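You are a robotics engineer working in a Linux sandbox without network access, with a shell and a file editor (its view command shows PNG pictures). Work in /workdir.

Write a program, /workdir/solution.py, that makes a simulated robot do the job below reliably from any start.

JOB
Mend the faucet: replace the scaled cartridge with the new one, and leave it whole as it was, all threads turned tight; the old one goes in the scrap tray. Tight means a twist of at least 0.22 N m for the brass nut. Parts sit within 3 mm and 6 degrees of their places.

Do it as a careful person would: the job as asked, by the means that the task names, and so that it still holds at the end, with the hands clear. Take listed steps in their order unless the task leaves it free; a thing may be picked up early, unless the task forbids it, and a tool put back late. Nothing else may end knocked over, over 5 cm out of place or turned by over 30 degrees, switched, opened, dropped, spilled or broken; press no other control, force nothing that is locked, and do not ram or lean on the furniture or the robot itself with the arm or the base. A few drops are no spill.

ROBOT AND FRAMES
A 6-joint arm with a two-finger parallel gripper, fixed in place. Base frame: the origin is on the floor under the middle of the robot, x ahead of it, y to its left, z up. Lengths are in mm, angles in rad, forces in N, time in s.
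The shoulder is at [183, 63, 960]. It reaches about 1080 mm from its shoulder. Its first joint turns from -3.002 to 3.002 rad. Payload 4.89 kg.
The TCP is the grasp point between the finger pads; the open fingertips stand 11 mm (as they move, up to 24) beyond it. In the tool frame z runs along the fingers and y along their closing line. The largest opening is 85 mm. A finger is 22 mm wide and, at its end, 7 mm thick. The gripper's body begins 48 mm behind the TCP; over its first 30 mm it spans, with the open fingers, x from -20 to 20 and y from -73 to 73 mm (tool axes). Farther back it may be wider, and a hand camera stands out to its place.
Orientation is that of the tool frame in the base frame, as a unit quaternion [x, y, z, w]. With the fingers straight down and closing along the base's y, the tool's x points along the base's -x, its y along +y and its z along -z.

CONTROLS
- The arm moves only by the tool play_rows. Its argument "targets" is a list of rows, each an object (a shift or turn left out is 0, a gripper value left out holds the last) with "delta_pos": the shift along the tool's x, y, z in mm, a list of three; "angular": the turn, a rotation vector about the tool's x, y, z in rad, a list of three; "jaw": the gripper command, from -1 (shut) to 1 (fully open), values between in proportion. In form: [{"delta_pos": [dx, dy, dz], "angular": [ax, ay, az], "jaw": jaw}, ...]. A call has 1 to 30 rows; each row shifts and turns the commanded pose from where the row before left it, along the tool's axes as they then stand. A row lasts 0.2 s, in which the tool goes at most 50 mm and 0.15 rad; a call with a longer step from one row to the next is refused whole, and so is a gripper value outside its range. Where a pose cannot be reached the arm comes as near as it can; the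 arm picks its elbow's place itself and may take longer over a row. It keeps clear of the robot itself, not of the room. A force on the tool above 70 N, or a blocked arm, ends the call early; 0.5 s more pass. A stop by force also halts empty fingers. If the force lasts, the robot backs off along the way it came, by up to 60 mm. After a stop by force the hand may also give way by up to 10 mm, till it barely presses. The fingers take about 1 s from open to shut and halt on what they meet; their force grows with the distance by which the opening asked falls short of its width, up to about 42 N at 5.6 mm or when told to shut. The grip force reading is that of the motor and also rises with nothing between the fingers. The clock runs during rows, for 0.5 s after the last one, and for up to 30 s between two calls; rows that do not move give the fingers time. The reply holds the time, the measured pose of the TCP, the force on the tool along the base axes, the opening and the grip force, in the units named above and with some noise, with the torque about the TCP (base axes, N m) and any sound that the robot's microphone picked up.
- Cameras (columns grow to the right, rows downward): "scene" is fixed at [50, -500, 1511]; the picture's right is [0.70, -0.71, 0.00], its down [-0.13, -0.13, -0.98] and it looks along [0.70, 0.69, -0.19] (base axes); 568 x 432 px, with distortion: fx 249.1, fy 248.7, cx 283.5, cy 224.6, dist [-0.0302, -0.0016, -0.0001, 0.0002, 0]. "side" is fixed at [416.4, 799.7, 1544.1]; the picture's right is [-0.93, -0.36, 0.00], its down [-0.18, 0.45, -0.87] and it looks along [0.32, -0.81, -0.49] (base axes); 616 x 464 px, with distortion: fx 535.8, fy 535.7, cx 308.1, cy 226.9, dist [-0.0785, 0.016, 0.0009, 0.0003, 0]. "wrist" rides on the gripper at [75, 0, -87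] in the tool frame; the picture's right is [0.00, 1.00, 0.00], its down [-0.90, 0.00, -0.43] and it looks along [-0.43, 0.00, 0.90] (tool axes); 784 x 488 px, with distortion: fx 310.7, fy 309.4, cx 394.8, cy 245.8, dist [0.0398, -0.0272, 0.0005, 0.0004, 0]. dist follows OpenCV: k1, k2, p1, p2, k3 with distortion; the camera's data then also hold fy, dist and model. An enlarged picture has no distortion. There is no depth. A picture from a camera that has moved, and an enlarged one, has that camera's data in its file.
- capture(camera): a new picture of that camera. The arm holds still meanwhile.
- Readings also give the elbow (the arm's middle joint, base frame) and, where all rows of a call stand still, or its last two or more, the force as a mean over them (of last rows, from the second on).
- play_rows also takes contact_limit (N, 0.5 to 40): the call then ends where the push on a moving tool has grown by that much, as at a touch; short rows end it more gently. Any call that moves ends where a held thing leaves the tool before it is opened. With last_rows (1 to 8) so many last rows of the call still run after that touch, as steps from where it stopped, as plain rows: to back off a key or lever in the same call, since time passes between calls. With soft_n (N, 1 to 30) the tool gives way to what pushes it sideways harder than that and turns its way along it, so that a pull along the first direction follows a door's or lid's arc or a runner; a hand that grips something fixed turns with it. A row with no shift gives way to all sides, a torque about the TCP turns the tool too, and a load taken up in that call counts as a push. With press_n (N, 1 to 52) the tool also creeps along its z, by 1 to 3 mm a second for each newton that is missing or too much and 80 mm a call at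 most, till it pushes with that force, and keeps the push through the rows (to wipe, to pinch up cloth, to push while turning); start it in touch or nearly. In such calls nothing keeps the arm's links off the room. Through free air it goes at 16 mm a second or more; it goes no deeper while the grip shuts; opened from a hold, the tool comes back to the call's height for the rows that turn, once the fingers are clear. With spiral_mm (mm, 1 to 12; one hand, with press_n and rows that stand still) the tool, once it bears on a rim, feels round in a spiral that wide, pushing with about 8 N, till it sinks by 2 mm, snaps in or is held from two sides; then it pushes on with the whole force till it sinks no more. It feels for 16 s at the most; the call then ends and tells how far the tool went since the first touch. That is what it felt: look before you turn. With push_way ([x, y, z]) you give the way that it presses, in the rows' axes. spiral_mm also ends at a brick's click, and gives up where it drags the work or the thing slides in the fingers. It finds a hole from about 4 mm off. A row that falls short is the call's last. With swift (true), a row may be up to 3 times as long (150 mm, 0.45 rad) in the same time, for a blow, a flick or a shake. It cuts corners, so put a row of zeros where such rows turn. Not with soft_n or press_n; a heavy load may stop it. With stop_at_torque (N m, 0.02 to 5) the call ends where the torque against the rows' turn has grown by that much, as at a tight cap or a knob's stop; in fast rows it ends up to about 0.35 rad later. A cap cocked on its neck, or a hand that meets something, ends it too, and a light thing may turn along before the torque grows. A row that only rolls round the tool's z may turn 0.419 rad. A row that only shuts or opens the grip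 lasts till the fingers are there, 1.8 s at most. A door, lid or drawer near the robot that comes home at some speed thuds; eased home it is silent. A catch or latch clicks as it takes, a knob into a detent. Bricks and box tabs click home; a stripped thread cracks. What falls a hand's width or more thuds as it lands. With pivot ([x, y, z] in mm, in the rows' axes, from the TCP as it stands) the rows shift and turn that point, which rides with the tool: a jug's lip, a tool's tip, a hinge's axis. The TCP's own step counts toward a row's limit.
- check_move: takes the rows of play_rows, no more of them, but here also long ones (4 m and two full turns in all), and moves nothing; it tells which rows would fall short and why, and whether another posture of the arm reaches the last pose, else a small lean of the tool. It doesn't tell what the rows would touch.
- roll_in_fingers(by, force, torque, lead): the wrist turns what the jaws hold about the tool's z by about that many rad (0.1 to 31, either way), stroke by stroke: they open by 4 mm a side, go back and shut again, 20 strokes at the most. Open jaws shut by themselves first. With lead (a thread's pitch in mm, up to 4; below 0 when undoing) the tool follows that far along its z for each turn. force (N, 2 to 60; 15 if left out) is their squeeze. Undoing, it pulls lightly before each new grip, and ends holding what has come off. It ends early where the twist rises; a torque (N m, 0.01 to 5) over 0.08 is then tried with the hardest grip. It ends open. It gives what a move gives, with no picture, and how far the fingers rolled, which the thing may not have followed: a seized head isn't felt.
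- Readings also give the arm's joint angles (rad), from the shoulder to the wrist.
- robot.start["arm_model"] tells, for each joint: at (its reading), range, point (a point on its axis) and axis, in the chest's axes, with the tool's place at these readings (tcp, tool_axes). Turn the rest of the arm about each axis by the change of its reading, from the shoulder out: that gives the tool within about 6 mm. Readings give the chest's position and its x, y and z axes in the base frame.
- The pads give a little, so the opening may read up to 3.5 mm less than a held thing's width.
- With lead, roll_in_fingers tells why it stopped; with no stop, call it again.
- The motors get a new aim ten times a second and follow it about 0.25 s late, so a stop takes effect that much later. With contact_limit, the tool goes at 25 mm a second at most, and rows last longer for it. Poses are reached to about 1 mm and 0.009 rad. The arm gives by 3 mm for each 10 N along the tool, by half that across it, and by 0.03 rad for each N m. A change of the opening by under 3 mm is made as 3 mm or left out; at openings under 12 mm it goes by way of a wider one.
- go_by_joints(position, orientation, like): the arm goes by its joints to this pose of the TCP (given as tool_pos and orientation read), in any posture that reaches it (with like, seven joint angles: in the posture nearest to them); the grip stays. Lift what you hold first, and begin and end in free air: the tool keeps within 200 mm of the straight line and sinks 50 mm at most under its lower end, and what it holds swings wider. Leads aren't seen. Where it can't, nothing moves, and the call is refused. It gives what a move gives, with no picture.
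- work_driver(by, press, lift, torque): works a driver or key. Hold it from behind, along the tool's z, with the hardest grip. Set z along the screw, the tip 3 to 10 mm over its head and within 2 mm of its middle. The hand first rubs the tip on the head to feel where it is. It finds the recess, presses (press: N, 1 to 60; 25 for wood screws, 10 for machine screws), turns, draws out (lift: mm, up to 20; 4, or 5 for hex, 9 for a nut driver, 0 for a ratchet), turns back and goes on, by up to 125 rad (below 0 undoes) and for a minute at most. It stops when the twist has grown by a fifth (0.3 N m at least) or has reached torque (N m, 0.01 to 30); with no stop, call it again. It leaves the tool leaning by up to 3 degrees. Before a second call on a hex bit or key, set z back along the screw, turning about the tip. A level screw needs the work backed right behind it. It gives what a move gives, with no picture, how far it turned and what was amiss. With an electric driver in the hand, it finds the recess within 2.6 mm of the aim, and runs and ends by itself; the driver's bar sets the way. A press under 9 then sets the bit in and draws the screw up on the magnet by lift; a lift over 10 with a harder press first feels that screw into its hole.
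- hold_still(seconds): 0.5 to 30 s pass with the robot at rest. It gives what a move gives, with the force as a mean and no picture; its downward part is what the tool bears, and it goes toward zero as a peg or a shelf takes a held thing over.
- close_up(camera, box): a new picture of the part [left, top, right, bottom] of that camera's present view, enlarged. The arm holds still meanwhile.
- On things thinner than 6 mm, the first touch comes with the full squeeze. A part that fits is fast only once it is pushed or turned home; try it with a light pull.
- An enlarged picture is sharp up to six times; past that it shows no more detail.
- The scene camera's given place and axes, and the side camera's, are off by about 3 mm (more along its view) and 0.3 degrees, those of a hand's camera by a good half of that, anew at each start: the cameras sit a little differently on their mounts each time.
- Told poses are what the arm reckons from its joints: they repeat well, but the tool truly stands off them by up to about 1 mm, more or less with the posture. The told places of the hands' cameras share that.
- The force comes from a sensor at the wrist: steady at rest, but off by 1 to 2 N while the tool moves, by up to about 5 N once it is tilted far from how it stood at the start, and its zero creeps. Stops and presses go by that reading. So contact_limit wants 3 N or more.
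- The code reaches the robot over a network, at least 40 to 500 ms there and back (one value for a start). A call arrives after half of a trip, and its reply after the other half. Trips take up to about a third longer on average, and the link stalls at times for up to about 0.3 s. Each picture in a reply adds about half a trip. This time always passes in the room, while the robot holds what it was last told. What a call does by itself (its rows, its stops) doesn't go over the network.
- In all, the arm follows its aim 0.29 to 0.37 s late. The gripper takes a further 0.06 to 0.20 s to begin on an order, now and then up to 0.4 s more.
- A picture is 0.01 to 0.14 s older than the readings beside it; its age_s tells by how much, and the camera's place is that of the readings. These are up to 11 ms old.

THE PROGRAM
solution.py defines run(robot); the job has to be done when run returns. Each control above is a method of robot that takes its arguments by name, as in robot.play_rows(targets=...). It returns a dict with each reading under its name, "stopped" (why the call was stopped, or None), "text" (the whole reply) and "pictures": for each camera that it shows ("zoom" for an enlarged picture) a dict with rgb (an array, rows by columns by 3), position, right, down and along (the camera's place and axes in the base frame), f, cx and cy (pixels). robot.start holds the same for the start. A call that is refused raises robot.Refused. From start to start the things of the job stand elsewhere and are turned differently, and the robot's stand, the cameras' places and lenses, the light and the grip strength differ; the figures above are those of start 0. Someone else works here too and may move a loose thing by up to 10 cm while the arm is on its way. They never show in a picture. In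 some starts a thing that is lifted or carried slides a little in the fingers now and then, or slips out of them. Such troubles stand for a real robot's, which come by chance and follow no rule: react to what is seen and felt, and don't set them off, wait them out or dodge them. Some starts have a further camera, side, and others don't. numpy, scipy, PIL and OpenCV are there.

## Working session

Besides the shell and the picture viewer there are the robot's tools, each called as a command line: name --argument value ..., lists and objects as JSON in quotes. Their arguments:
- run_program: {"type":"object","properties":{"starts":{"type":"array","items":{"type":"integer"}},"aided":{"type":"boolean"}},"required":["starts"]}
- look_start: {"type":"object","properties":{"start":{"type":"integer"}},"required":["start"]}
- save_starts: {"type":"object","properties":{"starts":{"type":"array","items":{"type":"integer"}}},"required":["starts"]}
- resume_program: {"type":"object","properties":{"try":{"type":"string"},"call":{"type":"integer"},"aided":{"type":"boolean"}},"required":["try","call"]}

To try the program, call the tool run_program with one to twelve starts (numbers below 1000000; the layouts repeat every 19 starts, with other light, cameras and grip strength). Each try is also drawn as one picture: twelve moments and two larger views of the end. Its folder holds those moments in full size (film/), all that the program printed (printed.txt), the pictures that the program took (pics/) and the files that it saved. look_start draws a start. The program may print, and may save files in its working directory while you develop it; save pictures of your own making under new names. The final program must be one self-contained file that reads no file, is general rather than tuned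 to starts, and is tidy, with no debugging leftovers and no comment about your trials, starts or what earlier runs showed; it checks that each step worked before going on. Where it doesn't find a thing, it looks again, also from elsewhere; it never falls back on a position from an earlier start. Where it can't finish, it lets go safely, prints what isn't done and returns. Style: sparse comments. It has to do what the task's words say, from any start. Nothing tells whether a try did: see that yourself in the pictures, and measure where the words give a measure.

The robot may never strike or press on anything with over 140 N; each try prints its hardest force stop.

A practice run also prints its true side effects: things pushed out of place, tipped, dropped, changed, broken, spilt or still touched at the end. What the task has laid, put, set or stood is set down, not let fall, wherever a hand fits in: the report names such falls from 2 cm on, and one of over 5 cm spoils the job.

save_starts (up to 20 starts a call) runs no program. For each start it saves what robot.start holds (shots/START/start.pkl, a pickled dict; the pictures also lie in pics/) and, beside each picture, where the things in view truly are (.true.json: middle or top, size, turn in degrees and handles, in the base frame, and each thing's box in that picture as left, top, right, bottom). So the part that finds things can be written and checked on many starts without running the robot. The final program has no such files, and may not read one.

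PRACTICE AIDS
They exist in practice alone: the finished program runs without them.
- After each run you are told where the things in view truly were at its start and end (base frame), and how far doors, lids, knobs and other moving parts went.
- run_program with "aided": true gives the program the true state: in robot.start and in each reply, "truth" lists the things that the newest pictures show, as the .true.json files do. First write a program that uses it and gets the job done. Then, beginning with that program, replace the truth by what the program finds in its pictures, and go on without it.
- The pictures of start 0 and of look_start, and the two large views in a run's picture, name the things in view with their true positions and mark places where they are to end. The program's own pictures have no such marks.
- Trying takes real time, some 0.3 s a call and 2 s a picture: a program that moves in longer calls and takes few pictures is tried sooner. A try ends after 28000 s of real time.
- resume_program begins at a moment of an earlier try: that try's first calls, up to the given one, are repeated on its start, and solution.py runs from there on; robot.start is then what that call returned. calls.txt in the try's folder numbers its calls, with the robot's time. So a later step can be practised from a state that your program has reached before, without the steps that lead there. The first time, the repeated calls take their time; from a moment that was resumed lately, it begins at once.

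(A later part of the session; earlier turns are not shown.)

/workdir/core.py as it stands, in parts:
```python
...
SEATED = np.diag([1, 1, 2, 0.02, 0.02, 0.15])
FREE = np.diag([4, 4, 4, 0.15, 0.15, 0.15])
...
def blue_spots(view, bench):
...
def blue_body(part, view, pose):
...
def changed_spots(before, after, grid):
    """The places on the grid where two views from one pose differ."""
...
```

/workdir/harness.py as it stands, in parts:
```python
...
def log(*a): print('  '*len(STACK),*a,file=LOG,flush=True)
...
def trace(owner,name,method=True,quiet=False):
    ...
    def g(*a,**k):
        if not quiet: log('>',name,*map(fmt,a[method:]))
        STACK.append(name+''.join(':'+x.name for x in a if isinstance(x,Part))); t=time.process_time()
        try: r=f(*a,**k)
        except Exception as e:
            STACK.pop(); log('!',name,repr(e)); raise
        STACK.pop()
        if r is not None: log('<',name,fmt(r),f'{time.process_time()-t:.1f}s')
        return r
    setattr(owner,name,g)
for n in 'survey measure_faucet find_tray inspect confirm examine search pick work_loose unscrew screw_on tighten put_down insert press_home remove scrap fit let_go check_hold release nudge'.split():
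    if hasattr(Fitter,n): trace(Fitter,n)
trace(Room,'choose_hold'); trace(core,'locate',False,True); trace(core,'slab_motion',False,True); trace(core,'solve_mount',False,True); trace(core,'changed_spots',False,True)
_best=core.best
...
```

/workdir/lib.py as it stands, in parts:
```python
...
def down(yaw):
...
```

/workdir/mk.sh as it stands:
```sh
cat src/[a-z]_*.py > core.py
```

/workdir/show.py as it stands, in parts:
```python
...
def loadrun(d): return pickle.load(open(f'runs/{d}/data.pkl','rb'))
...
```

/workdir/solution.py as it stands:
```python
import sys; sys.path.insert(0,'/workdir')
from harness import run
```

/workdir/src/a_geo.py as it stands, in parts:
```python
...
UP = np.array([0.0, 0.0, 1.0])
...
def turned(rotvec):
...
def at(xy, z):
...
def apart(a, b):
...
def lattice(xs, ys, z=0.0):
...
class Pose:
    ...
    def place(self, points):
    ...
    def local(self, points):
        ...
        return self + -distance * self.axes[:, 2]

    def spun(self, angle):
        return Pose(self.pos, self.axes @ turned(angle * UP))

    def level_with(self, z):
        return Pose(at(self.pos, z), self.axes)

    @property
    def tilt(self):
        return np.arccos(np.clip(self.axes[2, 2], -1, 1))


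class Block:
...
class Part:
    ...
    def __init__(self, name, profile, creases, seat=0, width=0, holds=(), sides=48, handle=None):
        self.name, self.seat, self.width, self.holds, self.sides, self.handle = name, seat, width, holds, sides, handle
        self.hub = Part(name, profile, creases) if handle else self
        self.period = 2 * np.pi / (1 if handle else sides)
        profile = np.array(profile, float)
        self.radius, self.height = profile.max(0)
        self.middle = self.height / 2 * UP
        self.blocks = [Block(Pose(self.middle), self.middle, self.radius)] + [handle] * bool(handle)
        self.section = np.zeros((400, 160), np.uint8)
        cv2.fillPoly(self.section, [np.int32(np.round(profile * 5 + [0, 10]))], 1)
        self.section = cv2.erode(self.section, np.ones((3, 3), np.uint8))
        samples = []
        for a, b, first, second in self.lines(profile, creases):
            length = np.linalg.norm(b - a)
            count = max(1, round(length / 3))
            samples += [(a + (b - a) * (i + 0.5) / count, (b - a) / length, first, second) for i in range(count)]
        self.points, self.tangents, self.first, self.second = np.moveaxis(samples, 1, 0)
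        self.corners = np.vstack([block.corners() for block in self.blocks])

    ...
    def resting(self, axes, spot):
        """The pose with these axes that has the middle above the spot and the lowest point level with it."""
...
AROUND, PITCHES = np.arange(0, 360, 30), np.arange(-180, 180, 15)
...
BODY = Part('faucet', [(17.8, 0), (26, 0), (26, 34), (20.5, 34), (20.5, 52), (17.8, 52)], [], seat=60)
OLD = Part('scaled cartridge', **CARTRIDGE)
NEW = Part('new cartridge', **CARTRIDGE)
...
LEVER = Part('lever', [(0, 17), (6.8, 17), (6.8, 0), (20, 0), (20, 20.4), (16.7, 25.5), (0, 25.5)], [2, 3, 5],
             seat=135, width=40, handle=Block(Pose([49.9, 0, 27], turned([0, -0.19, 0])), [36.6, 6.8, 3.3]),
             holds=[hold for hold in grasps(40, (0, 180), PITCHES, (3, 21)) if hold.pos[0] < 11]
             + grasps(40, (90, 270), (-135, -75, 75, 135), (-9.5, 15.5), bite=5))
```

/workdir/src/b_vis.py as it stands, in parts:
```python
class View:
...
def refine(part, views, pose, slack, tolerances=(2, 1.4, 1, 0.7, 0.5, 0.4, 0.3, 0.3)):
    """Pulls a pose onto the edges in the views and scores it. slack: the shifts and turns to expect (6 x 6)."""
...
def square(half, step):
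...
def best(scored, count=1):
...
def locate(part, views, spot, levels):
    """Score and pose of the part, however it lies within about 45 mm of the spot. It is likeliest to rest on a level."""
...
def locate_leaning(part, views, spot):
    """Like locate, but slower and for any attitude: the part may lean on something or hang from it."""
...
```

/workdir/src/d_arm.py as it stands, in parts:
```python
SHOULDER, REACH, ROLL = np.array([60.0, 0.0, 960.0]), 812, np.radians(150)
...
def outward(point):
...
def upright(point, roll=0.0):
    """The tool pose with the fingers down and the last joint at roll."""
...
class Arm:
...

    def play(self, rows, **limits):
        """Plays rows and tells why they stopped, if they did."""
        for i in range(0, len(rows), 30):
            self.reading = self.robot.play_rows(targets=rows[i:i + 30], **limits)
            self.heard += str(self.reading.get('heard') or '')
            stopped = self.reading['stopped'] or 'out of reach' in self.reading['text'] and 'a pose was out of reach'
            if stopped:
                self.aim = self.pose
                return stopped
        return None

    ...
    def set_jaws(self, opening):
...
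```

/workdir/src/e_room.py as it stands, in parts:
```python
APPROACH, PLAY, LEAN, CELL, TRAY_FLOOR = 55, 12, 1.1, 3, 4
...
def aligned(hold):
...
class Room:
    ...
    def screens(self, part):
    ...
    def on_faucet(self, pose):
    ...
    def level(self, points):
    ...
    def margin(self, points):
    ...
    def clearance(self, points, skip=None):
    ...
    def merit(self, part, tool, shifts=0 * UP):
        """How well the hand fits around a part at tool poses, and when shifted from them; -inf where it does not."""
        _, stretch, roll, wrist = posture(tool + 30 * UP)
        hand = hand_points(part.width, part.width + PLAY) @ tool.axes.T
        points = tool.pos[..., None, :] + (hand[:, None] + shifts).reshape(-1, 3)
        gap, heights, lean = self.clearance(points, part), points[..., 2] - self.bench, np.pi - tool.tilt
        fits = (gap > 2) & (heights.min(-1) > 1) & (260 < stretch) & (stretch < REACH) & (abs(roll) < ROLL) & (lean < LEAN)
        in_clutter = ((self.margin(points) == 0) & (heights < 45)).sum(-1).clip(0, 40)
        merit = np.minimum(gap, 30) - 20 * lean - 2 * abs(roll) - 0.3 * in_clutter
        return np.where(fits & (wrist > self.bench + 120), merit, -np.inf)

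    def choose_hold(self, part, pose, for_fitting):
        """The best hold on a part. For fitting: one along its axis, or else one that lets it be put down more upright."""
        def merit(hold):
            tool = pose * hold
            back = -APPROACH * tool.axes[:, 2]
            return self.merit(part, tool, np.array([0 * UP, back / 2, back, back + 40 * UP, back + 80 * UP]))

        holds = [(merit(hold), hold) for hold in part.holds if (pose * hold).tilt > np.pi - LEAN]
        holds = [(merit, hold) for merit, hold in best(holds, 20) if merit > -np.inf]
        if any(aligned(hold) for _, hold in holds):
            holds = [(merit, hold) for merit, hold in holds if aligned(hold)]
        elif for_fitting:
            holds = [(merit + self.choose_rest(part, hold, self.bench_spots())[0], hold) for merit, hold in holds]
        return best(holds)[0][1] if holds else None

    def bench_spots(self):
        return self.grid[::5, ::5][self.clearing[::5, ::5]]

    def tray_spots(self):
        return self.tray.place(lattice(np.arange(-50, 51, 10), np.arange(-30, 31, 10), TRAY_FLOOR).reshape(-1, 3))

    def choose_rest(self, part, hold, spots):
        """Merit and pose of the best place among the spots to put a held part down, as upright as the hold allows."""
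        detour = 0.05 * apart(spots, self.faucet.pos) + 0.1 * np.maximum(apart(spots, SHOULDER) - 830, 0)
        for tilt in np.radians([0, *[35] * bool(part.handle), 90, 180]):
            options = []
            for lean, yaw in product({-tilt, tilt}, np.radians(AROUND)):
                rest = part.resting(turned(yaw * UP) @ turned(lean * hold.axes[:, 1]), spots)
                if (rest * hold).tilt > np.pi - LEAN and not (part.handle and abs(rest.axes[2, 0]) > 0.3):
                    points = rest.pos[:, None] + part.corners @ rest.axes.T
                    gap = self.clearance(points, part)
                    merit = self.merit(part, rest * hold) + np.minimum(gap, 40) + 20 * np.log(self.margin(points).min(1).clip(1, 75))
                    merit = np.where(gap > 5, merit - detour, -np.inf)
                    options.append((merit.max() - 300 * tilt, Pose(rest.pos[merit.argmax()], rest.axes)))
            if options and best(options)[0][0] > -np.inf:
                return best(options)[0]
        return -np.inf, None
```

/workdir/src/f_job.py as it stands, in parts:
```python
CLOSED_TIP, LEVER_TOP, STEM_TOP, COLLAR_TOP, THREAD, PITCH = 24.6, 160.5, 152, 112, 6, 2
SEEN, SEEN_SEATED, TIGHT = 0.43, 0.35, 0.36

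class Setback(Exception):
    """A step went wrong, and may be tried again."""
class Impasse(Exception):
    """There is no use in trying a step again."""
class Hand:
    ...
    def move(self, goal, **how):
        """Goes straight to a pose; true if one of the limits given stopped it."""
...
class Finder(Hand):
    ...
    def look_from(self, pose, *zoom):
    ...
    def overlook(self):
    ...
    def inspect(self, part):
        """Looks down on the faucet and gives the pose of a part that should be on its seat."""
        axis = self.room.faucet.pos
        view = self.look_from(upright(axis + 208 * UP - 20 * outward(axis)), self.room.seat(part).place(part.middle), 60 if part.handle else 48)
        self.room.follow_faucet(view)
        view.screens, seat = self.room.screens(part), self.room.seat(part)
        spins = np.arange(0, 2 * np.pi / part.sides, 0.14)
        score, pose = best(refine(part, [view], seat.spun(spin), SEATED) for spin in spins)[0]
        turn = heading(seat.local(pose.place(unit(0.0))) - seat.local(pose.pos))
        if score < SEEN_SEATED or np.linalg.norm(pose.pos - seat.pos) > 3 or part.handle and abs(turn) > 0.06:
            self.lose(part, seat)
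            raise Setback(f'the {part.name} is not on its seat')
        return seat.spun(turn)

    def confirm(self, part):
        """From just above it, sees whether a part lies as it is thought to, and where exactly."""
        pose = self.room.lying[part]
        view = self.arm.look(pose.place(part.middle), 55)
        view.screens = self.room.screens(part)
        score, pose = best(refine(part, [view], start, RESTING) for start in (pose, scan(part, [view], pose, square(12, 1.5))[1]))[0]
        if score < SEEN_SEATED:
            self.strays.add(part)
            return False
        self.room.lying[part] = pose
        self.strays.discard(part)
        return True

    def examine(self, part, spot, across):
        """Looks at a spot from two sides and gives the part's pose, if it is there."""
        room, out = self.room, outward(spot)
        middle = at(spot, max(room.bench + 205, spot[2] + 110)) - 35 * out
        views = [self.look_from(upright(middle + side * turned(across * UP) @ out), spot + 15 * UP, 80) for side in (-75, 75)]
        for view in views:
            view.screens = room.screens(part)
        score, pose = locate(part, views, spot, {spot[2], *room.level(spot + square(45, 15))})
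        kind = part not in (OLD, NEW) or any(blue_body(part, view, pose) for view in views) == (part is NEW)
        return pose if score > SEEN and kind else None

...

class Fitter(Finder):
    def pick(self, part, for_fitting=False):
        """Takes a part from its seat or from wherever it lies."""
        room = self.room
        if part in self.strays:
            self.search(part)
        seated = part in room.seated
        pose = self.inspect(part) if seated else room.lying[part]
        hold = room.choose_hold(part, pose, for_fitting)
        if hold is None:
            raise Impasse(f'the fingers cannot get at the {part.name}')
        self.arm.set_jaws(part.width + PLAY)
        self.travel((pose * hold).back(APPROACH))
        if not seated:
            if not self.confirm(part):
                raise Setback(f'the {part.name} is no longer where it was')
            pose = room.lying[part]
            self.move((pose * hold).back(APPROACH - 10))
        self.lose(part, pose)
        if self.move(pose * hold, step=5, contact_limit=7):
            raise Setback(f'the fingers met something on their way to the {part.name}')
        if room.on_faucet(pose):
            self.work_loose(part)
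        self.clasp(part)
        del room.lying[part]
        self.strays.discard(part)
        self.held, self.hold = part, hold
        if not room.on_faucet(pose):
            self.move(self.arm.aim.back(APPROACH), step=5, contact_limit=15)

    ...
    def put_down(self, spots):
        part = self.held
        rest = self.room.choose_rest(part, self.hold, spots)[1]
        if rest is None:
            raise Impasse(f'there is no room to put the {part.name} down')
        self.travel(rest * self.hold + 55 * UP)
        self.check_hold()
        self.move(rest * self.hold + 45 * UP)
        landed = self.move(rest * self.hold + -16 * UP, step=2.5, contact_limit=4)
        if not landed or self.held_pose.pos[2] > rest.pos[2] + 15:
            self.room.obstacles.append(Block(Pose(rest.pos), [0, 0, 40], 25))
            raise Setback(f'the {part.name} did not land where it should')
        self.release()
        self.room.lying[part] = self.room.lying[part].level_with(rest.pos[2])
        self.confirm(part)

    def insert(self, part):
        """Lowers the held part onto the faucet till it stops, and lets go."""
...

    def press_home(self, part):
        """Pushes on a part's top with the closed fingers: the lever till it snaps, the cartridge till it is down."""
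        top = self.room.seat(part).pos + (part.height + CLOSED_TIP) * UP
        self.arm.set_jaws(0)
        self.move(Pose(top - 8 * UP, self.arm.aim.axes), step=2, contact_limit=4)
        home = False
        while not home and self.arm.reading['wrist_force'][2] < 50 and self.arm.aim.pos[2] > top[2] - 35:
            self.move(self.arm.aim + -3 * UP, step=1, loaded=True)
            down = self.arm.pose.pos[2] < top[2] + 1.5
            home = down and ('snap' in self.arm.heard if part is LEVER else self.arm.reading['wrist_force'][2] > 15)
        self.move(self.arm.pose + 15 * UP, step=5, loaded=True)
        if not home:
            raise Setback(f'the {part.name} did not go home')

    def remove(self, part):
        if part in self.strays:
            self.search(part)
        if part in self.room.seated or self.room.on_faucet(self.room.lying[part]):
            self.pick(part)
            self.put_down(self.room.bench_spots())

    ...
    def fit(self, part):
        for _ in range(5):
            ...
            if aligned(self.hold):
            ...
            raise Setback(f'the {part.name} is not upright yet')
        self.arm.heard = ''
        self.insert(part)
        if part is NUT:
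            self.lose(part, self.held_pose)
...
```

```bash
cd /workdir && python3 - <<'E'
def sub(f,a,b):
    s=open(f).read(); assert s.count(a)==1,(f,a,s.count(a)); open(f,'w').write(s.replace(a,b))
def between(f,a,b,new):
    s=open(f).read(); i=s.index(a); j=s.index(b,i) if b else len(s); open(f,'w').write(s[:i]+new+s[j:])
f='src/e_room.py'
sub(f,"merit = np.minimum(gap, 30) - 20 * lean - 2 * abs(roll)","merit = np.minimum(gap, 30) - 30 * lean ** 2 - 2 * abs(roll)")
between(f,"    def choose_hold(",None,'''    def choose_hold(self, part, pose, for_fitting):
        """The best hold on a part. For fitting: one along its axis, or else one that lets it be put down more upright."""
        holds = [(self.access(part, pose * hold), hold) for hold in part.holds if (pose * hold).tilt > np.pi - LEAN]
        holds = [(merit + 100 * aligned(hold), hold) for merit, hold in holds if merit > -np.inf]
        if for_fitting and not any(aligned(hold) for _, hold in holds):
            for tilt in part.rests:
                plans = [(merit + self.rest(part, hold, self.bench_spots(), tilt)[0], hold) for merit, hold in best(holds, 40)]
                if plans and best(plans)[0][0] > -np.inf:
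                    return best(plans)[0][1]
        return best(holds)[0][1] if holds else None

    def access(self, part, tool):
        back = -APPROACH * tool.axes[:, 2]
        return self.merit(part, tool, np.array([0 * UP, back / 2, back, back + 40 * UP, back + 80 * UP]))

    def bench_spots(self):
        return self.grid[::8, ::8][self.clearing[::8, ::8]]

    def tray_spots(self):
        return self.tray.place(lattice(np.arange(-50, 51, 10), np.arange(-30, 31, 10), TRAY_FLOOR).reshape(-1, 3))

    def choose_rest(self, part, hold, spots):
        """The best pose among the spots to put a held part down in, as upright as the hold allows."""
        rests = (self.rest(part, hold, spots, tilt) for tilt in part.rests)
        return next((pose for merit, pose in rests if merit > -np.inf), None)

    def rest(self, part, hold, spots, tilt):
        """Merit and pose of the best place to put a held part down at a tilt. On its side, it must be easy to stand up from there."""
        detour = 0.05 * apart(spots, self.faucet.pos) + 0.1 * np.maximum(apart(spots, SHOULDER) - 830, 0)
        options = [(-np.inf, None)]
        for lean, yaw in product({-tilt, tilt}, np.radians(AROUND)):
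            rest = part.resting(turned(yaw * UP) @ turned(lean * hold.axes[:, 1]), spots)
            if (rest * hold).tilt > np.pi - LEAN and not (part.handle and abs(rest.axes[2, 0]) > 0.3):
                points = rest.pos[:, None] + part.corners @ rest.axes.T
                gap = self.clearance(points, part)
                merit = self.merit(part, rest * hold) + np.minimum(gap, 40) + 20 * np.log(self.margin(points).min(1).clip(1, 75))
                merit = np.where(gap > 5, merit - detour, -np.inf)
                if tilt == np.pi / 2:
                    onward = [self.merit(part, rest * other) for other in part.righting if abs((rest * other).axes[2, 1]) < 0.2
                              and (rest * other).tilt > np.pi - LEAN]
                    merit += np.max(onward + [np.full(len(spots), -100)], 0)
                options.append((merit.max(), Pose(rest.pos[merit.argmax()], rest.axes)))
        return best(options)[0]
''')
f='src/a_geo.py'
sub(f,"""        self.period = 2 * np.pi / (1 if handle else sides)
""","""        self.period = 2 * np.pi / (1 if handle else sides)
        # Let go of at 35 degrees, the lever tips onto its foot by itself.
        self.rests = np.radians([0, 35, 90, 180] if handle else [0, 90, 180])
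        self.righting = [hold for hold in holds if abs(hold.tilt - np.radians(105 if handle else 135)) < 0.1]
""")
f='src/f_job.py'
sub(f,"rest = self.room.choose_rest(part, self.hold, spots)[1]","rest = self.room.choose_rest(part, self.hold, spots)")
sub(f,"SEEN, SEEN_SEATED, TIGHT = 0.43, 0.35, 0.36","SURE, SEEN, GLIMPSED, TIGHT = 0.48, 0.38, 0.3, 0.36")
sub(f,"if score < SEEN_SEATED or np.linalg.norm","if score < SEEN or np.linalg.norm")
sub(f,"        if score < SEEN_SEATED:\n","        if score < GLIMPSED:\n")
between(f,"    def examine(","class Fitter",'''    def look_twice(self, part, spot, across):
        """Views of a spot from two sides, with the fingers out of the way."""
        out, height = outward(spot), max(self.room.bench + 205 - spot[2], 110)
        sides = [(height + 72) * (side * turned(across * UP) @ out - 0.39 * out) for side in (-0.27, 0.27)]
        views = [self.look_from(upright(spot + height * UP + 75 * out + side), spot + 15 * UP, 80) for side in sides]
        for view in views:
            view.screens = self.room.screens(part)
        return views

    def judge(self, part, views, score, pose):
        """A sighting counts for nothing if it is inside something else, or if it is the other cartridge."""
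        middle = pose.place(part.middle)
        buried = self.room.clearance(middle[None], part) < -3 and middle[2] < self.room.seat(part).pos[2]
        other = part in (OLD, NEW) and not self.room.on_faucet(pose) and any(blue_body(part, view, pose) for view in views) != (part is NEW)
        return 0 if buried or other or middle[2] < self.room.bench else score, pose

    def likely_spots(self, part):
        room, last = self.room, self.room.lying[part].pos
        if apart(last, room.faucet.pos) < 60:
            yield room.seat(part).pos
        yield at(last, room.level(last))
        grid = room.grid * [1, 1, 0] + (room.level(room.grid)[..., None] + 12) * UP
        views = self.overlook()
        spots = [spot for pair in zip(self.references, views) for spot in changed_spots(*pair, grid)]
        spots += [spot for view in views for spot in blue_spots(view, room.bench) if part is NEW]
        yield from (at(spot, room.level(spot)) for spot in sorted(spots, key=lambda spot: apart(spot, last))[:12])

    def sightings(self, part):
        """Quick looks at the likely spots, then a closer study of those views, then looks at the bench all around."""
        room, looks = self.room, []
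        around = sorted(room.lying[part].pos + square(160, 80), key=lambda spot: apart(spot, room.lying[part].pos))
        for spots, across in ((self.likely_spots(part), np.pi / 2), ((at(spot, room.level(spot)) for spot in around), 0.4)):
            looks = []
            for spot in spots:
                if apart(spot, SHOULDER) < 1050 and all(np.linalg.norm(spot - other) > 25 for other, _ in looks):
                    views = self.look_twice(part, spot, across)
                    looks.append((spot, views))
                    yield self.judge(part, views, *locate(part, views, spot, {spot[2], *room.level(spot + square(45, 15))}))
            for spot, views in looks[:10]:
                yield self.judge(part, views, *locate_leaning(part, views, spot))

    def search(self, part):
        for score, pose in self.sightings(part):
            if SEEN < score < SURE:
                views = self.look_twice(part, pose.place(part.middle) - 15 * UP, 0.9)
                score, pose = self.judge(part, views, *refine(part, views, pose, FREE))
            if score > SEEN:
                self.room.lying[part] = pose
                self.strays.discard(part)
                return
        raise Impasse(f'the {part.name} was not found')


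''')
sub(f,"        room, looks = self.room, []\n","        room = self.room\n")
between(f,"    def press_home(","    def remove(",'''    def press_home(self, part):
        """Pushes on a part's top with the closed fingers: the lever till it snaps, the cartridge till it is down."""
        def home():
            force = self.arm.reading['wrist_force'][2]
            return self.arm.pose.pos[2] < top[2] + 1.5 and (self.arm.snapped or force > (48 if part is LEVER else 15))

        top = self.room.seat(part).pos + (part.height + CLOSED_TIP) * UP
        self.arm.set_jaws(0)
        for _ in range(3):
            self.move(Pose(top - 8 * UP, self.arm.aim.axes), step=2, contact_limit=4)
            while not home() and self.arm.reading['wrist_force'][2] < 50 and self.arm.aim.pos[2] > top[2] - 35:
                self.move(self.arm.aim + -3 * UP, step=1, loaded=True)
            done, heard = home(), len(self.arm.heard)
            self.move(self.arm.aim.level_with(self.arm.pose.pos[2] + 2), step=1.5, loaded=True)
            self.move(self.arm.aim + 12 * UP, step=5)
            if done and 'pop' not in self.arm.heard[heard:]:
                return
        raise Setback(f'the {part.name} did not go home')

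''')
sub(f,"        self.arm.heard = ''\n","")
sub(f,"spins = np.arange(0, 2 * np.pi / part.sides, 0.14)","spins = [0] if part.handle else np.arange(0, part.period, 0.14)")
sub('src/d_arm.py',"""    def play(self""","""    @property
    def snapped(self):
        return self.heard.rfind('snap') > self.heard.rfind('pop')

    def play(self""")
E
sh mk.sh; cat > t18.py <<'E'
from dv2 import *
D=loadrun('024_start8')
for d,k in (('024_start8',52),('024_start8',13),('024_start10',-1),('024_start12',-1),('024_start1',-1),('024_start4',-1),('024_start7',-1)):
    e=loadrun(d)[k]; F=Pose(*e['faucet']); v=View(e['pic'],e['mount']); v.screens=[(BODY,F+60*UP),(OLD,F+78*UP)]
    seat=F+135*UP
    for tilt in (0,0.09):
        s,p=refine(LEVER,[v],seat*Pose(0*UP,turned([0,tilt,0])),SEATED)
        print(d,e['tag'],tilt,round(s,2),seat.local(p.pos),np.degrees(Rotation.from_matrix(seat.axes.T@p.axes).as_rotvec()), seat.local(p.place(np.array([86,0,34.])))-[86,0,34])
E
python3 t18.py
```

```text
024_start8 fit:lever/inspect:lever 0 0.41 [-0.13 -0.23 -0.6 ] [ 0.1   1.51 -0.48] [ 0.73 -1.02 -2.88]
024_start8 fit:lever/inspect:lever 0.09 0.58 [-1.33 -0.48 -0.85] [-0.03  5.12  0.84] [ 1.35  0.81 -8.66]
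024_start8 remove:lever/pick:lever/inspect:lever 0 0.59 [-0.28 -0.19 -0.52] [0.1  0.2  0.38] [-0.16  0.32 -0.81]
024_start8 remove:lever/pick:lever/inspect:lever 0.09 0.5 [-0.89  0.12  0.04] [-0.28  4.03 -2.37] [ 1.21 -3.33 -6.07]
024_start10 fit:lever/inspect:lever 0 0.47 [-0.02 -0.21 -0.43] [0.1  0.21 0.06] [ 0.1  -0.19 -0.75]
024_start10 fit:lever/inspect:lever 0.09 0.44 [-0.75  0.15  0.29] [-0.15  3.84 -1.61] [ 1.3  -2.21 -5.55]
024_start12 fit:lever/inspect:lever 0 0.6 [-0.21  0.04 -0.28] [-0.05  0.   -0.78] [-0.21 -1.1  -0.28]
024_start12 fit:lever/inspect:lever 0.09 0.39 [-0.77  0.61  0.61] [-0.25  4.01 -2.12] [ 1.34 -2.48 -5.48]
024_start1 fit:lever/inspect:lever 0 0.61 [-0.33 -0.3  -1.05] [-0.01  0.41 -0.2 ] [-0.09 -0.59 -1.66]
024_start1 fit:lever/inspect:lever 0.09 0.5 [-0.71  0.18 -0.18] [ 0.21  3.88 -2.38] [ 1.31 -3.55 -6.08]
024_start4 fit:lever/inspect:lever 0 0.57 [-0.03  0.04 -0.46] [-0.13  0.25 -1.19] [ 0.1  -1.68 -0.83]
024_start4 fit:lever/inspect:lever 0.09 0.32 [-0.67  0.63  0.31] [ 0.07  3.84 -0.2 ] [ 1.42  0.29 -5.53]
024_start7 fit:lever/inspect:lever 0 0.55 [-0.43 -0.29 -0.43] [-0.07  0.2   0.4 ] [-0.31  0.36 -0.74]
024_start7 fit:lever/inspect:lever 0.09 0.41 [-0.89  0.11  0.23] [ 0.07  4.36 -2.35] [ 1.37 -3.49 -6.42]
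```

```bash
cd /workdir && python3 - <<'E'
def sub(f,a,b):
    s=open(f).read(); assert s.count(a)==1,(f,a,s.count(a)); open(f,'w').write(s.replace(a,b))
sub('src/f_job.py',"        self.insert(part)\n","        self.arm.heard = ''\n        self.insert(part)\n")
sub('harness.py',"'survey measure_faucet find_tray inspect confirm examine search","'survey measure_faucet find_tray inspect confirm look_twice search")
sub('harness.py',"trace(core,'locate',False,True);","trace(core,'locate',False,True); trace(core,'locate_leaning',False,True); trace(Fitter,'judge',True,True); trace(Room,'choose_rest',True,True);")
sub('harness.py',"        if r is not None: log(","        if r is not None and name!='look_twice': log(")
E
sh mk.sh; cat > exp_fault.py <<'E'
import harness
from harness import *
class Faulty:
    def __init__(s,r,p,most):
        s._r=r; s.start=r.start; s.Refused=r.Refused; s.p=p; s.left=most; s.jaw=1
        s.rng=np.random.default_rng(int(r.start['pictures']['wrist']['rgb'].astype(int).sum())%100000)
    def __getattr__(s,k): return getattr(s._r,k)
    def play_rows(s,targets,**kw):
        j=J[0]; top=STACK[-1] if STACK else ''
        if 'jaw' in targets[0]: s.jaw=targets[0]['jaw']
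        moving='delta_pos' in targets[0]
        lift=moving and top.startswith('work_loose') and kw.get('contact_limit')==40
        carry=moving and j.held and not ('contact_limit' in kw and not top.startswith('pick'))
        near=apart(j.arm.pose.pos,j.room.faucet.pos)<30 if j.room else False
        if s.left and (lift or carry) and s.rng.random()<s.p*(1.5 if near or len(targets)>6 else 0.4):
            s.left-=1; k=int(s.rng.integers(8*lift,len(targets)))
            rows=targets[:k]+[dict(targets[k],jaw=min(1,(j.arm.opening+3.5)/42.5-1))]+targets[k+1:k+3]
            log('INJECT',top,k,len(targets))
            r=s._r.play_rows(targets=rows[:30]); s._r.hold_still(seconds=0.6)
            r=dict(s._r.play_rows(targets=[{'jaw':s.jaw}])); r['stopped']='the held thing left the tool; the commanded pose is now the measured one'
            return r
        return s._r.play_rows(targets=targets,**kw)
def run(robot): harness.run(robot,lambda spy: core.run(Faulty(spy,0.2,6)))
E
echo "import sys; sys.path.insert(0,'/workdir')
from exp_fault import run" > solution.py; python3 -c "import exp_fault"; rm -f log.txt
```

```text
(no output)
```

run_program --starts '[13,14,15,16,17,18,4,9]' --aided true

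```text
start 13: the program did not end by itself; ended at 217 s after 136 calls; force stops 0; side effects: none; picture: runs/025_start13/film.png
truly, at the start (base frame, mm): new cartridge middle [619.0, 458.0, 917.0], turned -67.0 degrees; faucet dome middle [626.0, 598.0, 990.0], turned -45.0 degrees; faucet lever middle [602.0, 621.0, 1034.0], turned -45.0 degrees; scaled cartridge middle [626.0, 598.0, 995.0], turned -45.0 degrees; scrap tray top [392.0, 810.0, 884.0], turned 45.0 degrees
truly, at the end (base frame, mm): new cartridge middle [619.0, 458.0, 917.0], turned -67.0 degrees; faucet dome middle [626.0, 597.0, 990.0], turned -48.0 degrees; brass nut middle [626.0, 598.0, 987.0], turned -45.0 degrees; faucet lever middle [685.0, 701.0, 902.0], turned -84.0 degrees; scaled cartridge middle [626.0, 598.0, 995.0], turned -45.0 degrees; scrap tray top [392.0, 810.0, 884.0], turned 45.0 degrees; kitchen faucet middle [580.0, 643.0, 942.0], turned -45.0 degrees; scrap tray middle [392.0, 810.0, 894.0], turned 45.0 degrees; glue block middle [573.0, 926.0, 897.0], turned -40.0 degrees; toe kick panel middle [724.0, 766.0, 888.0], turned -44.0 degrees; charged battery gauge button middle [744.0, 878.0, 895.0], slid to -0.0 (shut 0.0, open 2.0); charged battery middle [776.0, 932.0, 906.0], turned -138.0 degrees; left batten screw middle [873.0, 590.0, 910.0], slid to 22.0 (shut 0.0, open 22.0); upturned drawer box middle [438.0, 1117.0, 908.0], turned -45.0 degrees
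truly, parts that move: left batten screw slides from 0 (shut) to 22 (open) mm: 22 at the start, 22 to 22 on the way, 22 at the end; charged battery gauge button slides from 0 (shut) to 2 (open) mm: -0 at the start, -0 to -0 on the way, -0 at the end; middle cleat screw slides from 0 (shut) to 22 (open) mm: 0 at the start, 0 to 0 on the way, 0 at the end; glue gun trigger slides from 0 (shut) to 12 (open) mm: -0 at the start, -0 to -0 on the way, -0 at the end; glue gun switch turns from -25 (shut) to 25 (open) degrees: -25 at the start, -25 to -25 on the way, -25 at the end; right cleat screw slides from 0 (shut) to 22 (open) mm: 0 at the start, 0 to 0 on the way, 0 at the end
Trying again: the lever did not come away in the fingers
Trying again: the dome did not come away in the fingers
Trying again: the brass nut is not on its seat

start 14: the program ran to its end; ended at 1291 s after 575 calls; force stops 0; side effects: none; picture: runs/025_start14/film.png
truly, at the start (base frame, mm): new cartridge middle [694.0, 258.0, 917.0], turned 135.0 degrees; faucet dome middle [626.0, 456.0, 990.0], turned -45.0 degrees; faucet lever middle [602.0, 480.0, 1034.0], turned -45.0 degrees; scrap tray top [392.0, 668.0, 884.0], turned 45.0 degrees
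truly, at the end (base frame, mm): new cartridge middle [626.0, 456.0, 995.0], turned -87.0 degrees; faucet dome middle [626.0, 456.0, 990.0], turned 93.0 degrees; faucet lever middle [601.0, 479.0, 1034.0], turned -44.0 degrees; scaled cartridge middle [391.0, 670.0, 902.0], turned 150.0 degrees; scrap tray top [392.0, 668.0, 884.0], turned 45.0 degrees; kitchen faucet middle [580.0, 502.0, 942.0], turned -45.0 degrees
truly, parts that move: left batten screw slides from 0 (shut) to 22 (open) mm: 22 at the start, 22 to 22 on the way, 22 at the end; charged battery gauge button slides from 0 (shut) to 2 (open) mm: -0 at the start, -0 to -0 on the way, -0 at the end; left cleat screw slides from 0 (shut) to 22 (open) mm: 0 at the start, 0 to 0 on the way, 0 at the end; glue gun trigger slides from 0 (shut) to 12 (open) mm: -0 at the start, -0 to -0 on the way, -0 at the end; middle cleat screw slides from 0 (shut) to 22 (open) mm: 0 at the start, 0 to 0 on the way, 0 at the end; right cleat screw slides from 0 (shut) to 22 (open) mm: 0 at the start, 0 to 0 on the way, 0 at the end; impact driver chuck turns from 0 (shut) to 360 (open) degrees: 0 at the start, 0 to 0 on the way, 0 at the end; flat battery gauge button slides from 0 (shut) to 2 (open) mm: -0 at the start, -0 to -0 on the way, -0 at the end
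Trying again: the lever did not come away in the fingers
Trying again: the dome did not come away in the fingers
Trying again: the brass nut slipped out of the fingers
Trying again: the brass nut slipped out of the fingers
Trying again: the brass nut slipped out of the fingers
Trying again: the scaled cartridge did not come away in the fingers
Trying again: the scaled cartridge slipped out of the fingers
Trying again: the brass nut slipped out of the fingers
Trying again: the brass nut is no longer where it was
The faucet is mended.

start 15: the program ran to its end; ended at 405 s after 199 calls; force stops 0; side effects: faucet cartridge old was dropped, not set down; picture: runs/025_start15/film.png
truly, at the start (base frame, mm): new cartridge middle [709.0, 366.0, 917.0], turned 54.0 degrees; faucet dome middle [661.0, 492.0, 990.0], turned -45.0 degrees; faucet lever middle [637.0, 515.0, 1034.0], turned -45.0 degrees; scaled cartridge middle [661.0, 492.0, 995.0], turned -45.0 degrees; scrap tray top [428.0, 704.0, 884.0], turned 45.0 degrees
truly, at the end (base frame, mm): new cartridge middle [709.0, 366.0, 917.0], turned 54.0 degrees; faucet dome middle [894.0, 223.0, 896.0], turned -87.0 degrees; brass nut middle [828.0, 419.0, 892.0], turned -30.0 degrees; faucet lever middle [823.0, 283.0, 898.0], turned 30.0 degrees; scaled cartridge middle [421.0, 649.0, 902.0], turned -13.0 degrees; scrap tray top [427.0, 703.0, 884.0], turned 45.0 degrees
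truly, parts that move: vice jaw slides from 0 (shut) to 80 (open) mm: -0 at the start, -0 to -0 on the way, -0 at the end; vice screw bar turns from 0 (shut) to 200 (open) degrees: -0 at the start, -0 to -0 on the way, -0 at the end; charged battery gauge button slides from 0 (shut) to 2 (open) mm: -0 at the start, -0 to -0 on the way, -0 at the end; left cleat screw slides from 0 (shut) to 22 (open) mm: 0 at the start, 0 to 0 on the way, 0 at the end; left batten screw slides from 0 (shut) to 22 (open) mm: 22 at the start, 22 to 22 on the way, 22 at the end; middle cleat screw slides from 0 (shut) to 22 (open) mm: 0 at the start, 0 to 0 on the way, 0 at the end; glue gun trigger slides from 0 (shut) to 12 (open) mm: -0 at the start, -0 to -0 on the way, -0 at the end; right cleat screw slides from 0 (shut) to 22 (open) mm: 0 at the start, 0 to 0 on the way, 0 at the end
Trying again: the dome slipped out of the fingers
Trying again: the brass nut slipped out of the fingers
Trying again: the scaled cartridge slipped out of the fingers
Giving up: the fingers cannot get at the scaled cartridge. Not done: put the scaled cartridge in the scrap tray, fit the new cartridge, fit the brass nut, fit the dome, fit the lever.

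start 16: the program ran to its end; ended at 1066 s after 474 calls; force stops 0; side effects: faucet lever on the floor; faucet nut is still touched; picture: runs/025_start16/film.png
truly, at the start (base frame, mm): new cartridge middle [727.0, 494.0, 917.0], turned 104.0 degrees; faucet dome middle [555.0, 598.0, 990.0], turned -45.0 degrees; faucet lever middle [531.0, 621.0, 1034.0], turned -45.0 degrees; scrap tray top [322.0, 810.0, 884.0], turned 45.0 degrees
truly, at the end (base frame, mm): new cartridge middle [556.0, 598.0, 995.0], turned -120.0 degrees; faucet dome middle [605.0, 415.0, 896.0], turned -56.0 degrees; brass nut middle [471.0, 323.0, 1270.0], turned 54.0 degrees; faucet lever middle [440.0, 682.0, 18.0], turned -32.0 degrees; scaled cartridge middle [307.0, 794.0, 921.0], turned -31.0 degrees; scrap tray top [322.0, 810.0, 884.0], turned 45.0 degrees
truly, parts that move: left batten screw slides from 0 (shut) to 22 (open) mm: 22 at the start, 22 to 22 on the way, 22 at the end; charged battery gauge button slides from 0 (shut) to 2 (open) mm: -0 at the start, -0 to -0 on the way, -0 at the end; glue gun trigger slides from 0 (shut) to 12 (open) mm: -0 at the start, -0 to -0 on the way, -0 at the end; impact driver chuck turns from 0 (shut) to 360 (open) degrees: 0 at the start, 0 to 0 on the way, 0 at the end; charged battery release button slides from 0 (shut) to 3 (open) mm: -0 at the start, -0 to -0 on the way, -0 at the end; middle cleat screw slides from 0 (shut) to 22 (open) mm: 0 at the start, 0 to 0 on the way, 0 at the end; flat battery gauge button slides from 0 (shut) to 2 (open) mm: -0 at the start, -0 to -0 on the way, -0 at the end; right cleat screw slides from 0 (shut) to 22 (open) mm: 0 at the start, 0 to 0 on the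 way, 0 at the end
Trying again: the lever did not come away in the fingers
Trying again: the lever did not come away in the fingers
Trying again: the brass nut slipped out of the fingers
Trying again: the brass nut is no longer where it was
Trying again: row 1 steps farther than a row can; nothing moved
Trying again: row 1 steps farther than a row can; nothing moved
Trying again: row 1 steps farther than a row can; nothing moved
Trying again: row 1 steps farther than a row can; nothing moved
Trying again: row 1 steps farther than a row can; nothing moved
Trying again: row 1 steps farther than a row can; nothing moved
Trying again: row 1 steps farther than a row can; nothing moved
Trying again: row 1 steps farther than a row can; nothing moved
Giving up: too many setbacks. Not done: fit the brass nut, fit the dome, fit the lever.

start 17: the program ran to its end; ended at 701 s after 369 calls; force stops 0; side effects: none; picture: runs/025_start17/film.png
truly, at the start (base frame, mm): new cartridge middle [786.0, 444.0, 917.0], turned -170.0 degrees; faucet dome middle [661.0, 492.0, 990.0], turned -45.0 degrees; faucet lever middle [637.0, 515.0, 1034.0], turned -45.0 degrees; scaled cartridge middle [661.0, 492.0, 995.0], turned -45.0 degrees; scrap tray top [428.0, 704.0, 884.0], turned 45.0 degrees
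truly, at the end (base frame, mm): new cartridge middle [660.0, 491.0, 995.0], turned -35.0 degrees; faucet dome middle [661.0, 492.0, 990.0], turned -43.0 degrees; faucet lever middle [637.0, 515.0, 1034.0], turned -46.0 degrees; scaled cartridge middle [434.0, 711.0, 921.0], turned -5.0 degrees; scrap tray top [428.0, 704.0, 884.0], turned 45.0 degrees
truly, parts that move: charged battery gauge button slides from 0 (shut) to 2 (open) mm: -0 at the start, -0 to -0 on the way, -0 at the end; left batten screw slides from 0 (shut) to 22 (open) mm: 22 at the start, 22 to 22 on the way, 22 at the end; impact driver chuck turns from 0 (shut) to 360 (open) degrees: 0 at the start, 0 to 0 on the way, 0 at the end; glue gun trigger slides from 0 (shut) to 12 (open) mm: -0 at the start, -0 to -0 on the way, -0 at the end; impact driver trigger slides from 0 (shut) to 7 (open) mm: -0 at the start, -0 to -0 on the way, -0 at the end; left cleat screw slides from 0 (shut) to 22 (open) mm: 0 at the start, 0 to 0 on the way, 0 at the end; middle cleat screw slides from 0 (shut) to 22 (open) mm: 0 at the start, 0 to 0 on the way, 0 at the end; vice jaw slides from 0 (shut) to 80 (open) mm: -0 at the start, -0 to -0 on the way, -0 at the end
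Trying again: the lever did not come away in the fingers
Trying again: the brass nut slipped out of the fingers
Trying again: the scaled cartridge slipped out of the fingers
Trying again: the lever slipped out of the fingers
The faucet is mended.

start 18: the program ran to its end; ended at 390 s after 207 calls; force stops 0; side effects: faucet cartridge old was dropped, not set down; picture: runs/025_start18/film.png
truly, at the start (base frame, mm): new cartridge middle [828.0, 390.0, 917.0], turned 6.0 degrees; faucet dome middle [661.0, 492.0, 990.0], turned -45.0 degrees; faucet lever middle [637.0, 515.0, 1034.0], turned -45.0 degrees; scaled cartridge middle [661.0, 492.0, 995.0], turned -45.0 degrees; scrap tray top [428.0, 704.0, 884.0], turned 45.0 degrees
truly, at the end (base frame, mm): new cartridge middle [828.0, 390.0, 917.0], turned 6.0 degrees; faucet dome middle [769.0, 332.0, 896.0], turned -49.0 degrees; brass nut middle [776.0, 327.0, 924.0], turned 112.0 degrees; faucet lever middle [655.0, 406.0, 895.0], turned -51.0 degrees; scaled cartridge middle [813.0, 468.0, 917.0], turned -69.0 degrees; scrap tray top [428.0, 704.0, 884.0], turned 45.0 degrees
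truly, parts that move: charged battery gauge button slides from 0 (shut) to 2 (open) mm: -0 at the start, -0 to -0 on the way, -0 at the end; left cleat screw slides from 0 (shut) to 22 (open) mm: 0 at the start, 0 to 0 on the way, 0 at the end; left batten screw slides from 0 (shut) to 22 (open) mm: 22 at the start, 22 to 22 on the way, 22 at the end; middle cleat screw slides from 0 (shut) to 22 (open) mm: 0 at the start, 0 to 0 on the way, 0 at the end; glue gun trigger slides from 0 (shut) to 12 (open) mm: -0 at the start, -0 to -0 on the way, -0 at the end; impact driver chuck turns from 0 (shut) to 360 (open) degrees: 0 at the start, 0 to 0 on the way, 0 at the end; glue gun switch turns from -25 (shut) to 25 (open) degrees: -25 at the start, -25 to -25 on the way, -25 at the end; glue gun battery gauge button slides from 0 (shut) to 2 (open) mm: -0 at the start, -0 to -0 on the way, -0 at the end
Trying again: the lever slipped out of the fingers
Trying again: the dome slipped out of the fingers
Trying again: the brass nut slipped out of the fingers
Trying again: the scaled cartridge slipped out of the fingers
Giving up: the fingers cannot get at the scaled cartridge. Not done: put the scaled cartridge in the scrap tray, fit the new cartridge, fit the brass nut, fit the dome, fit the lever.

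start 4: the program ran to its end; ended at 955 s after 496 calls; force stops 0; side effects: none; picture: runs/025_start4/film.png
truly, at the start (base frame, mm): new cartridge middle [812.0, 423.0, 917.0], turned 167.0 degrees; faucet dome middle [696.0, 527.0, 990.0], turned -45.0 degrees; faucet lever middle [673.0, 551.0, 1034.0], turned -45.0 degrees; scaled cartridge middle [696.0, 527.0, 995.0], turned -45.0 degrees; scrap tray top [463.0, 739.0, 884.0], turned 45.0 degrees
truly, at the end (base frame, mm): new cartridge middle [696.0, 526.0, 995.0], turned 77.0 degrees; faucet dome middle [695.0, 526.0, 990.0], turned -46.0 degrees; faucet lever middle [672.0, 550.0, 1034.0], turned -44.0 degrees; scaled cartridge middle [448.0, 725.0, 921.0], turned -30.0 degrees; scrap tray top [463.0, 739.0, 884.0], turned 45.0 degrees
truly, parts that move: charged battery gauge button slides from 0 (shut) to 2 (open) mm: -0 at the start, -0 to -0 on the way, -0 at the end; left batten screw slides from 0 (shut) to 22 (open) mm: 22 at the start, 22 to 22 on the way, 22 at the end; glue gun trigger slides from 0 (shut) to 12 (open) mm: -0 at the start, -0 to -0 on the way, -0 at the end; vice jaw slides from 0 (shut) to 80 (open) mm: -0 at the start, -0 to -0 on the way, -0 at the end; right cleat screw slides from 0 (shut) to 22 (open) mm: 0 at the start, 0 to 0 on the way, 0 at the end; glue gun switch turns from -25 (shut) to 25 (open) degrees: -25 at the start, -25 to -25 on the way, -25 at the end; left cleat screw slides from 0 (shut) to 22 (open) mm: 0 at the start, 0 to 0 on the way, 0 at the end; middle cleat screw slides from 0 (shut) to 22 (open) mm: 0 at the start, 0 to 0 on the way, 0 at the end
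Trying again: the lever did not come away in the fingers
Trying again: the lever slipped out of the fingers
Trying again: the new cartridge slipped out of the fingers
Trying again: the new cartridge slipped out of the fingers
Trying again: the new cartridge did not come away in the fingers
Trying again: the brass nut slipped out of the fingers
The faucet is mended.

start 9: the program ran to its end; ended at 756 s after 466 calls; force stops 0; side effects: none; picture: runs/025_start9/film.png
truly, at the start (base frame, mm): new cartridge middle [795.0, 464.0, 917.0], turned -53.0 degrees; faucet dome middle [661.0, 562.0, 990.0], turned -45.0 degrees; faucet lever middle [637.0, 586.0, 1034.0], turned -45.0 degrees; scaled cartridge middle [661.0, 562.0, 995.0], turned -45.0 degrees; scrap tray top [428.0, 774.0, 884.0], turned 45.0 degrees
truly, at the end (base frame, mm): new cartridge middle [795.0, 464.0, 917.0], turned -53.0 degrees; faucet dome middle [661.0, 563.0, 990.0], turned -45.0 degrees; faucet lever middle [643.0, 593.0, 1036.0], turned -51.0 degrees; scaled cartridge middle [661.0, 562.0, 995.0], turned -45.0 degrees; scrap tray top [428.0, 774.0, 884.0], turned 45.0 degrees
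truly, parts that move: charged battery gauge button slides from 0 (shut) to 2 (open) mm: -0 at the start, -0 to -0 on the way, -0 at the end; left cleat screw slides from 0 (shut) to 22 (open) mm: 0 at the start, 0 to 0 on the way, 0 at the end; left batten screw slides from 0 (shut) to 22 (open) mm: 22 at the start, 22 to 22 on the way, 22 at the end; middle cleat screw slides from 0 (shut) to 22 (open) mm: 0 at the start, 0 to 0 on the way, 0 at the end; glue gun trigger slides from 0 (shut) to 12 (open) mm: -0 at the start, -0 to -0 on the way, -0 at the end; impact driver chuck turns from 0 (shut) to 360 (open) degrees: 0 at the start, 0 to 0 on the way, 0 at the end; glue gun switch turns from -25 (shut) to 25 (open) degrees: -25 at the start, -25 to -25 on the way, -25 at the end; right cleat screw slides from 0 (shut) to 22 (open) mm: 0 at the start, 0 to 0 on the way, 0 at the end
Trying again: the lever did not come away in the fingers
Trying again: the fingers met something on their way to the dome
Trying again: the brass nut is not on its seat
Trying again: the scaled cartridge is not on its seat
Giving up: the scaled cartridge was not found. Not done: put the scaled cartridge in the scrap tray, fit the new cartridge, fit the brass nut, fit the dome, fit the lever.
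```

```bash
cd /workdir && cat > hl.sh <<'E'
# hl.sh run from-pattern nlines
sed -n "/$2/,\$p" runs/$1/log.txt | grep -v "^ *#[0-9]* [0-9]*r \|picture\|> release\|> check_hold\|> confirm\|> search\|> let_go\|> choose_hold\|slab_motion\|< confirm\|! remove\|! fit\|! scrap\|> look_twice\|< locate (\|> pick\|< inspect" | sed 's/^ *//; s/  */ /g; s/expected.*//' | awk '/^TRUE/{k=$2 $3; if(k!=pk && p) print p; p=$0; pk=k; next} {if(p) print p; p=""; pk=""; print}' | cut -c1-130 | head -${3:-40}
E
sh hl.sh 025_start13 INJECT 32; tail -3 runs/025_start13/log.txt | cut -c1-200; echo; sh hl.sh 025_start9 INJECT 24
```

```text
INJECT work_loose:lever 14 21
TRUE faucet lever [685.0, 701.0, 902.0] yaw -84.0 tilt 162 [867.0, 937.0]
! work_loose Setback('the lever did not come away in the fingers')
! pick Setback('the lever did not come away in the fingers')
> remove lever
TRUE brass nut [626.0, 598.0, 987.0] yaw -45.0 tilt 0 [976.0, 999.0]
< judge (0.24, <[ 618.4 600. 1035.3] tilt 90 yaw 124.2>) 0.0s
< judge (0, <[615.5 609.1 932.7] tilt 10 yaw 135.2>) 0.0s
< changed_spots ([709.9 769.2 892.3], [691.9 727.2 892.3], [685.9 808.2 892.3], [661.9 847.2 892.3]) 0.1s
< changed_spots ([679.9 712.2 892.3], [772.9 691.2 892.3], [688.9 757.2 892.3], [706.9 676.2 892.3]) 0.1s
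< judge (0.52, <[687. 663.8 910. ] tilt 162 yaw 95.9>) 0.0s
> remove dome
> inspect dome
fit (0.49, <[625.5 598.1 974.7] tilt 1 yaw 136.7>) 
< choose_hold <[ 0. 0. 25.1] tilt 180 yaw 90.0> 0.1s
> work_loose dome
INJECT work_loose:dome 8 21
TRUE faucet dome [626.0, 597.0, 990.0] yaw -48.0 tilt 0 [974.0, 1006.0]
! work_loose Setback('the dome did not come away in the fingers')
! pick Setback('the dome did not come away in the fingers')
> remove dome
< judge (0.48, <[589.5 540.1 946.1] tilt 90 yaw 129.3>) 0.0s
> remove brass nut
> inspect brass nut
fit (0.27, <[625.9 598.1 977.9] tilt 0 yaw 143.0>) 
! inspect Setback('the brass nut is not on its seat')
! pick Setback('the brass nut is not on its seat')
> remove brass nut
< judge (0, <[595.9 533.6 941.9] tilt 90 yaw 133.8>) 0.0s
< judge (0.34, <[571. 556.3 942. ] tilt 90 yaw 134.3>) 0.0s
< changed_spots ([709.9 775.2 892.3], [682.9 811.2 892.3], [694.9 730.2 892.3], [658.9 850.2 892.3]) 0.1s
< changed_spots ([682.9 709.2 892.3], [775.9 694.2 892.3], [688.9 754.2 892.3], [646.9 736.2 892.3]) 0.1s
       #136 picture 47
     < locate (0.28, <[602.9 818.  903.5] tilt 90 yaw 76.8>) 1.4s
     < judge (0.28, <[602.9 818.  903.5] tilt 90 yaw 76.8>) 0.0s

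INJECT work_loose:lever 14 21
TRUE faucet lever [642.0, 593.0, 1037.0] yaw -49.0 tilt 23 [1003.0, 1070.0]
! work_loose Setback('the lever did not come away in the fingers')
! pick Setback('the lever did not come away in the fingers')
TRUE faucet lever [642.0, 593.0, 1036.0] yaw -50.0 tilt 21 [1003.0, 1070.0]
> remove lever
< judge (0.25, <[ 655.2 557.8 1034.4] tilt 90 yaw 133.8>) 0.0s
TRUE brass nut [661.0, 562.0, 987.0] yaw -45.0 tilt 0 [976.0, 999.0]
< judge (0, <[657.5 570.6 918. ] tilt 0 yaw 133.7>) 0.0s
< changed_spots ([751.6 751.2 891.5], [724.6 787.2 891.5], [742.6 691.2 891.5], [697.6 823.2 891.5]) 0.1s
< changed_spots ([832.6 655.2 891.5], [796.6 628.2 891.5], [805.6 691.2 891.5], [877.6 655.2 891.5]) 0.1s
< judge (0.16, <[736.7 631.1 879.5] tilt 0 yaw 135.6>) 0.0s
< judge (0.19, <[714.8 609.1 918. ] tilt 0 yaw 134.7>) 0.0s
< judge (0.24, <[824.6 612. 899.5] tilt 90 yaw 45.1>) 0.0s
< judge (0.24, <[730.7 747.1 899.5] tilt 90 yaw -112.5>) 0.0s
< judge (0.22, <[737.3 676.1 899.5] tilt 90 yaw 117.7>) 0.0s
< judge (0.25, <[816.1 650.7 899.5] tilt 90 yaw 59.9>) 0.0s
< judge (0.24, <[729.6 748.5 899.5] tilt 90 yaw 67.5>) 0.0s
< judge (0.23, <[753.7 738.6 899.5] tilt 90 yaw 68.1>) 0.0s
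< judge (0.24, <[862. 649.2 899.5] tilt 90 yaw 45.2>) 0.0s
< judge (0.21, <[752.9 791. 899.5] tilt 90 yaw 62.1>) 0.0s
< locate_leaning (0.57, <[ 679.3 583.8 1043.7] tilt 124 yaw 44.5>) 21.3s
< judge (0.57, <[ 679.3 583.8 1043.7] tilt 124 yaw 44.5>) 0.0s
> remove dome
```

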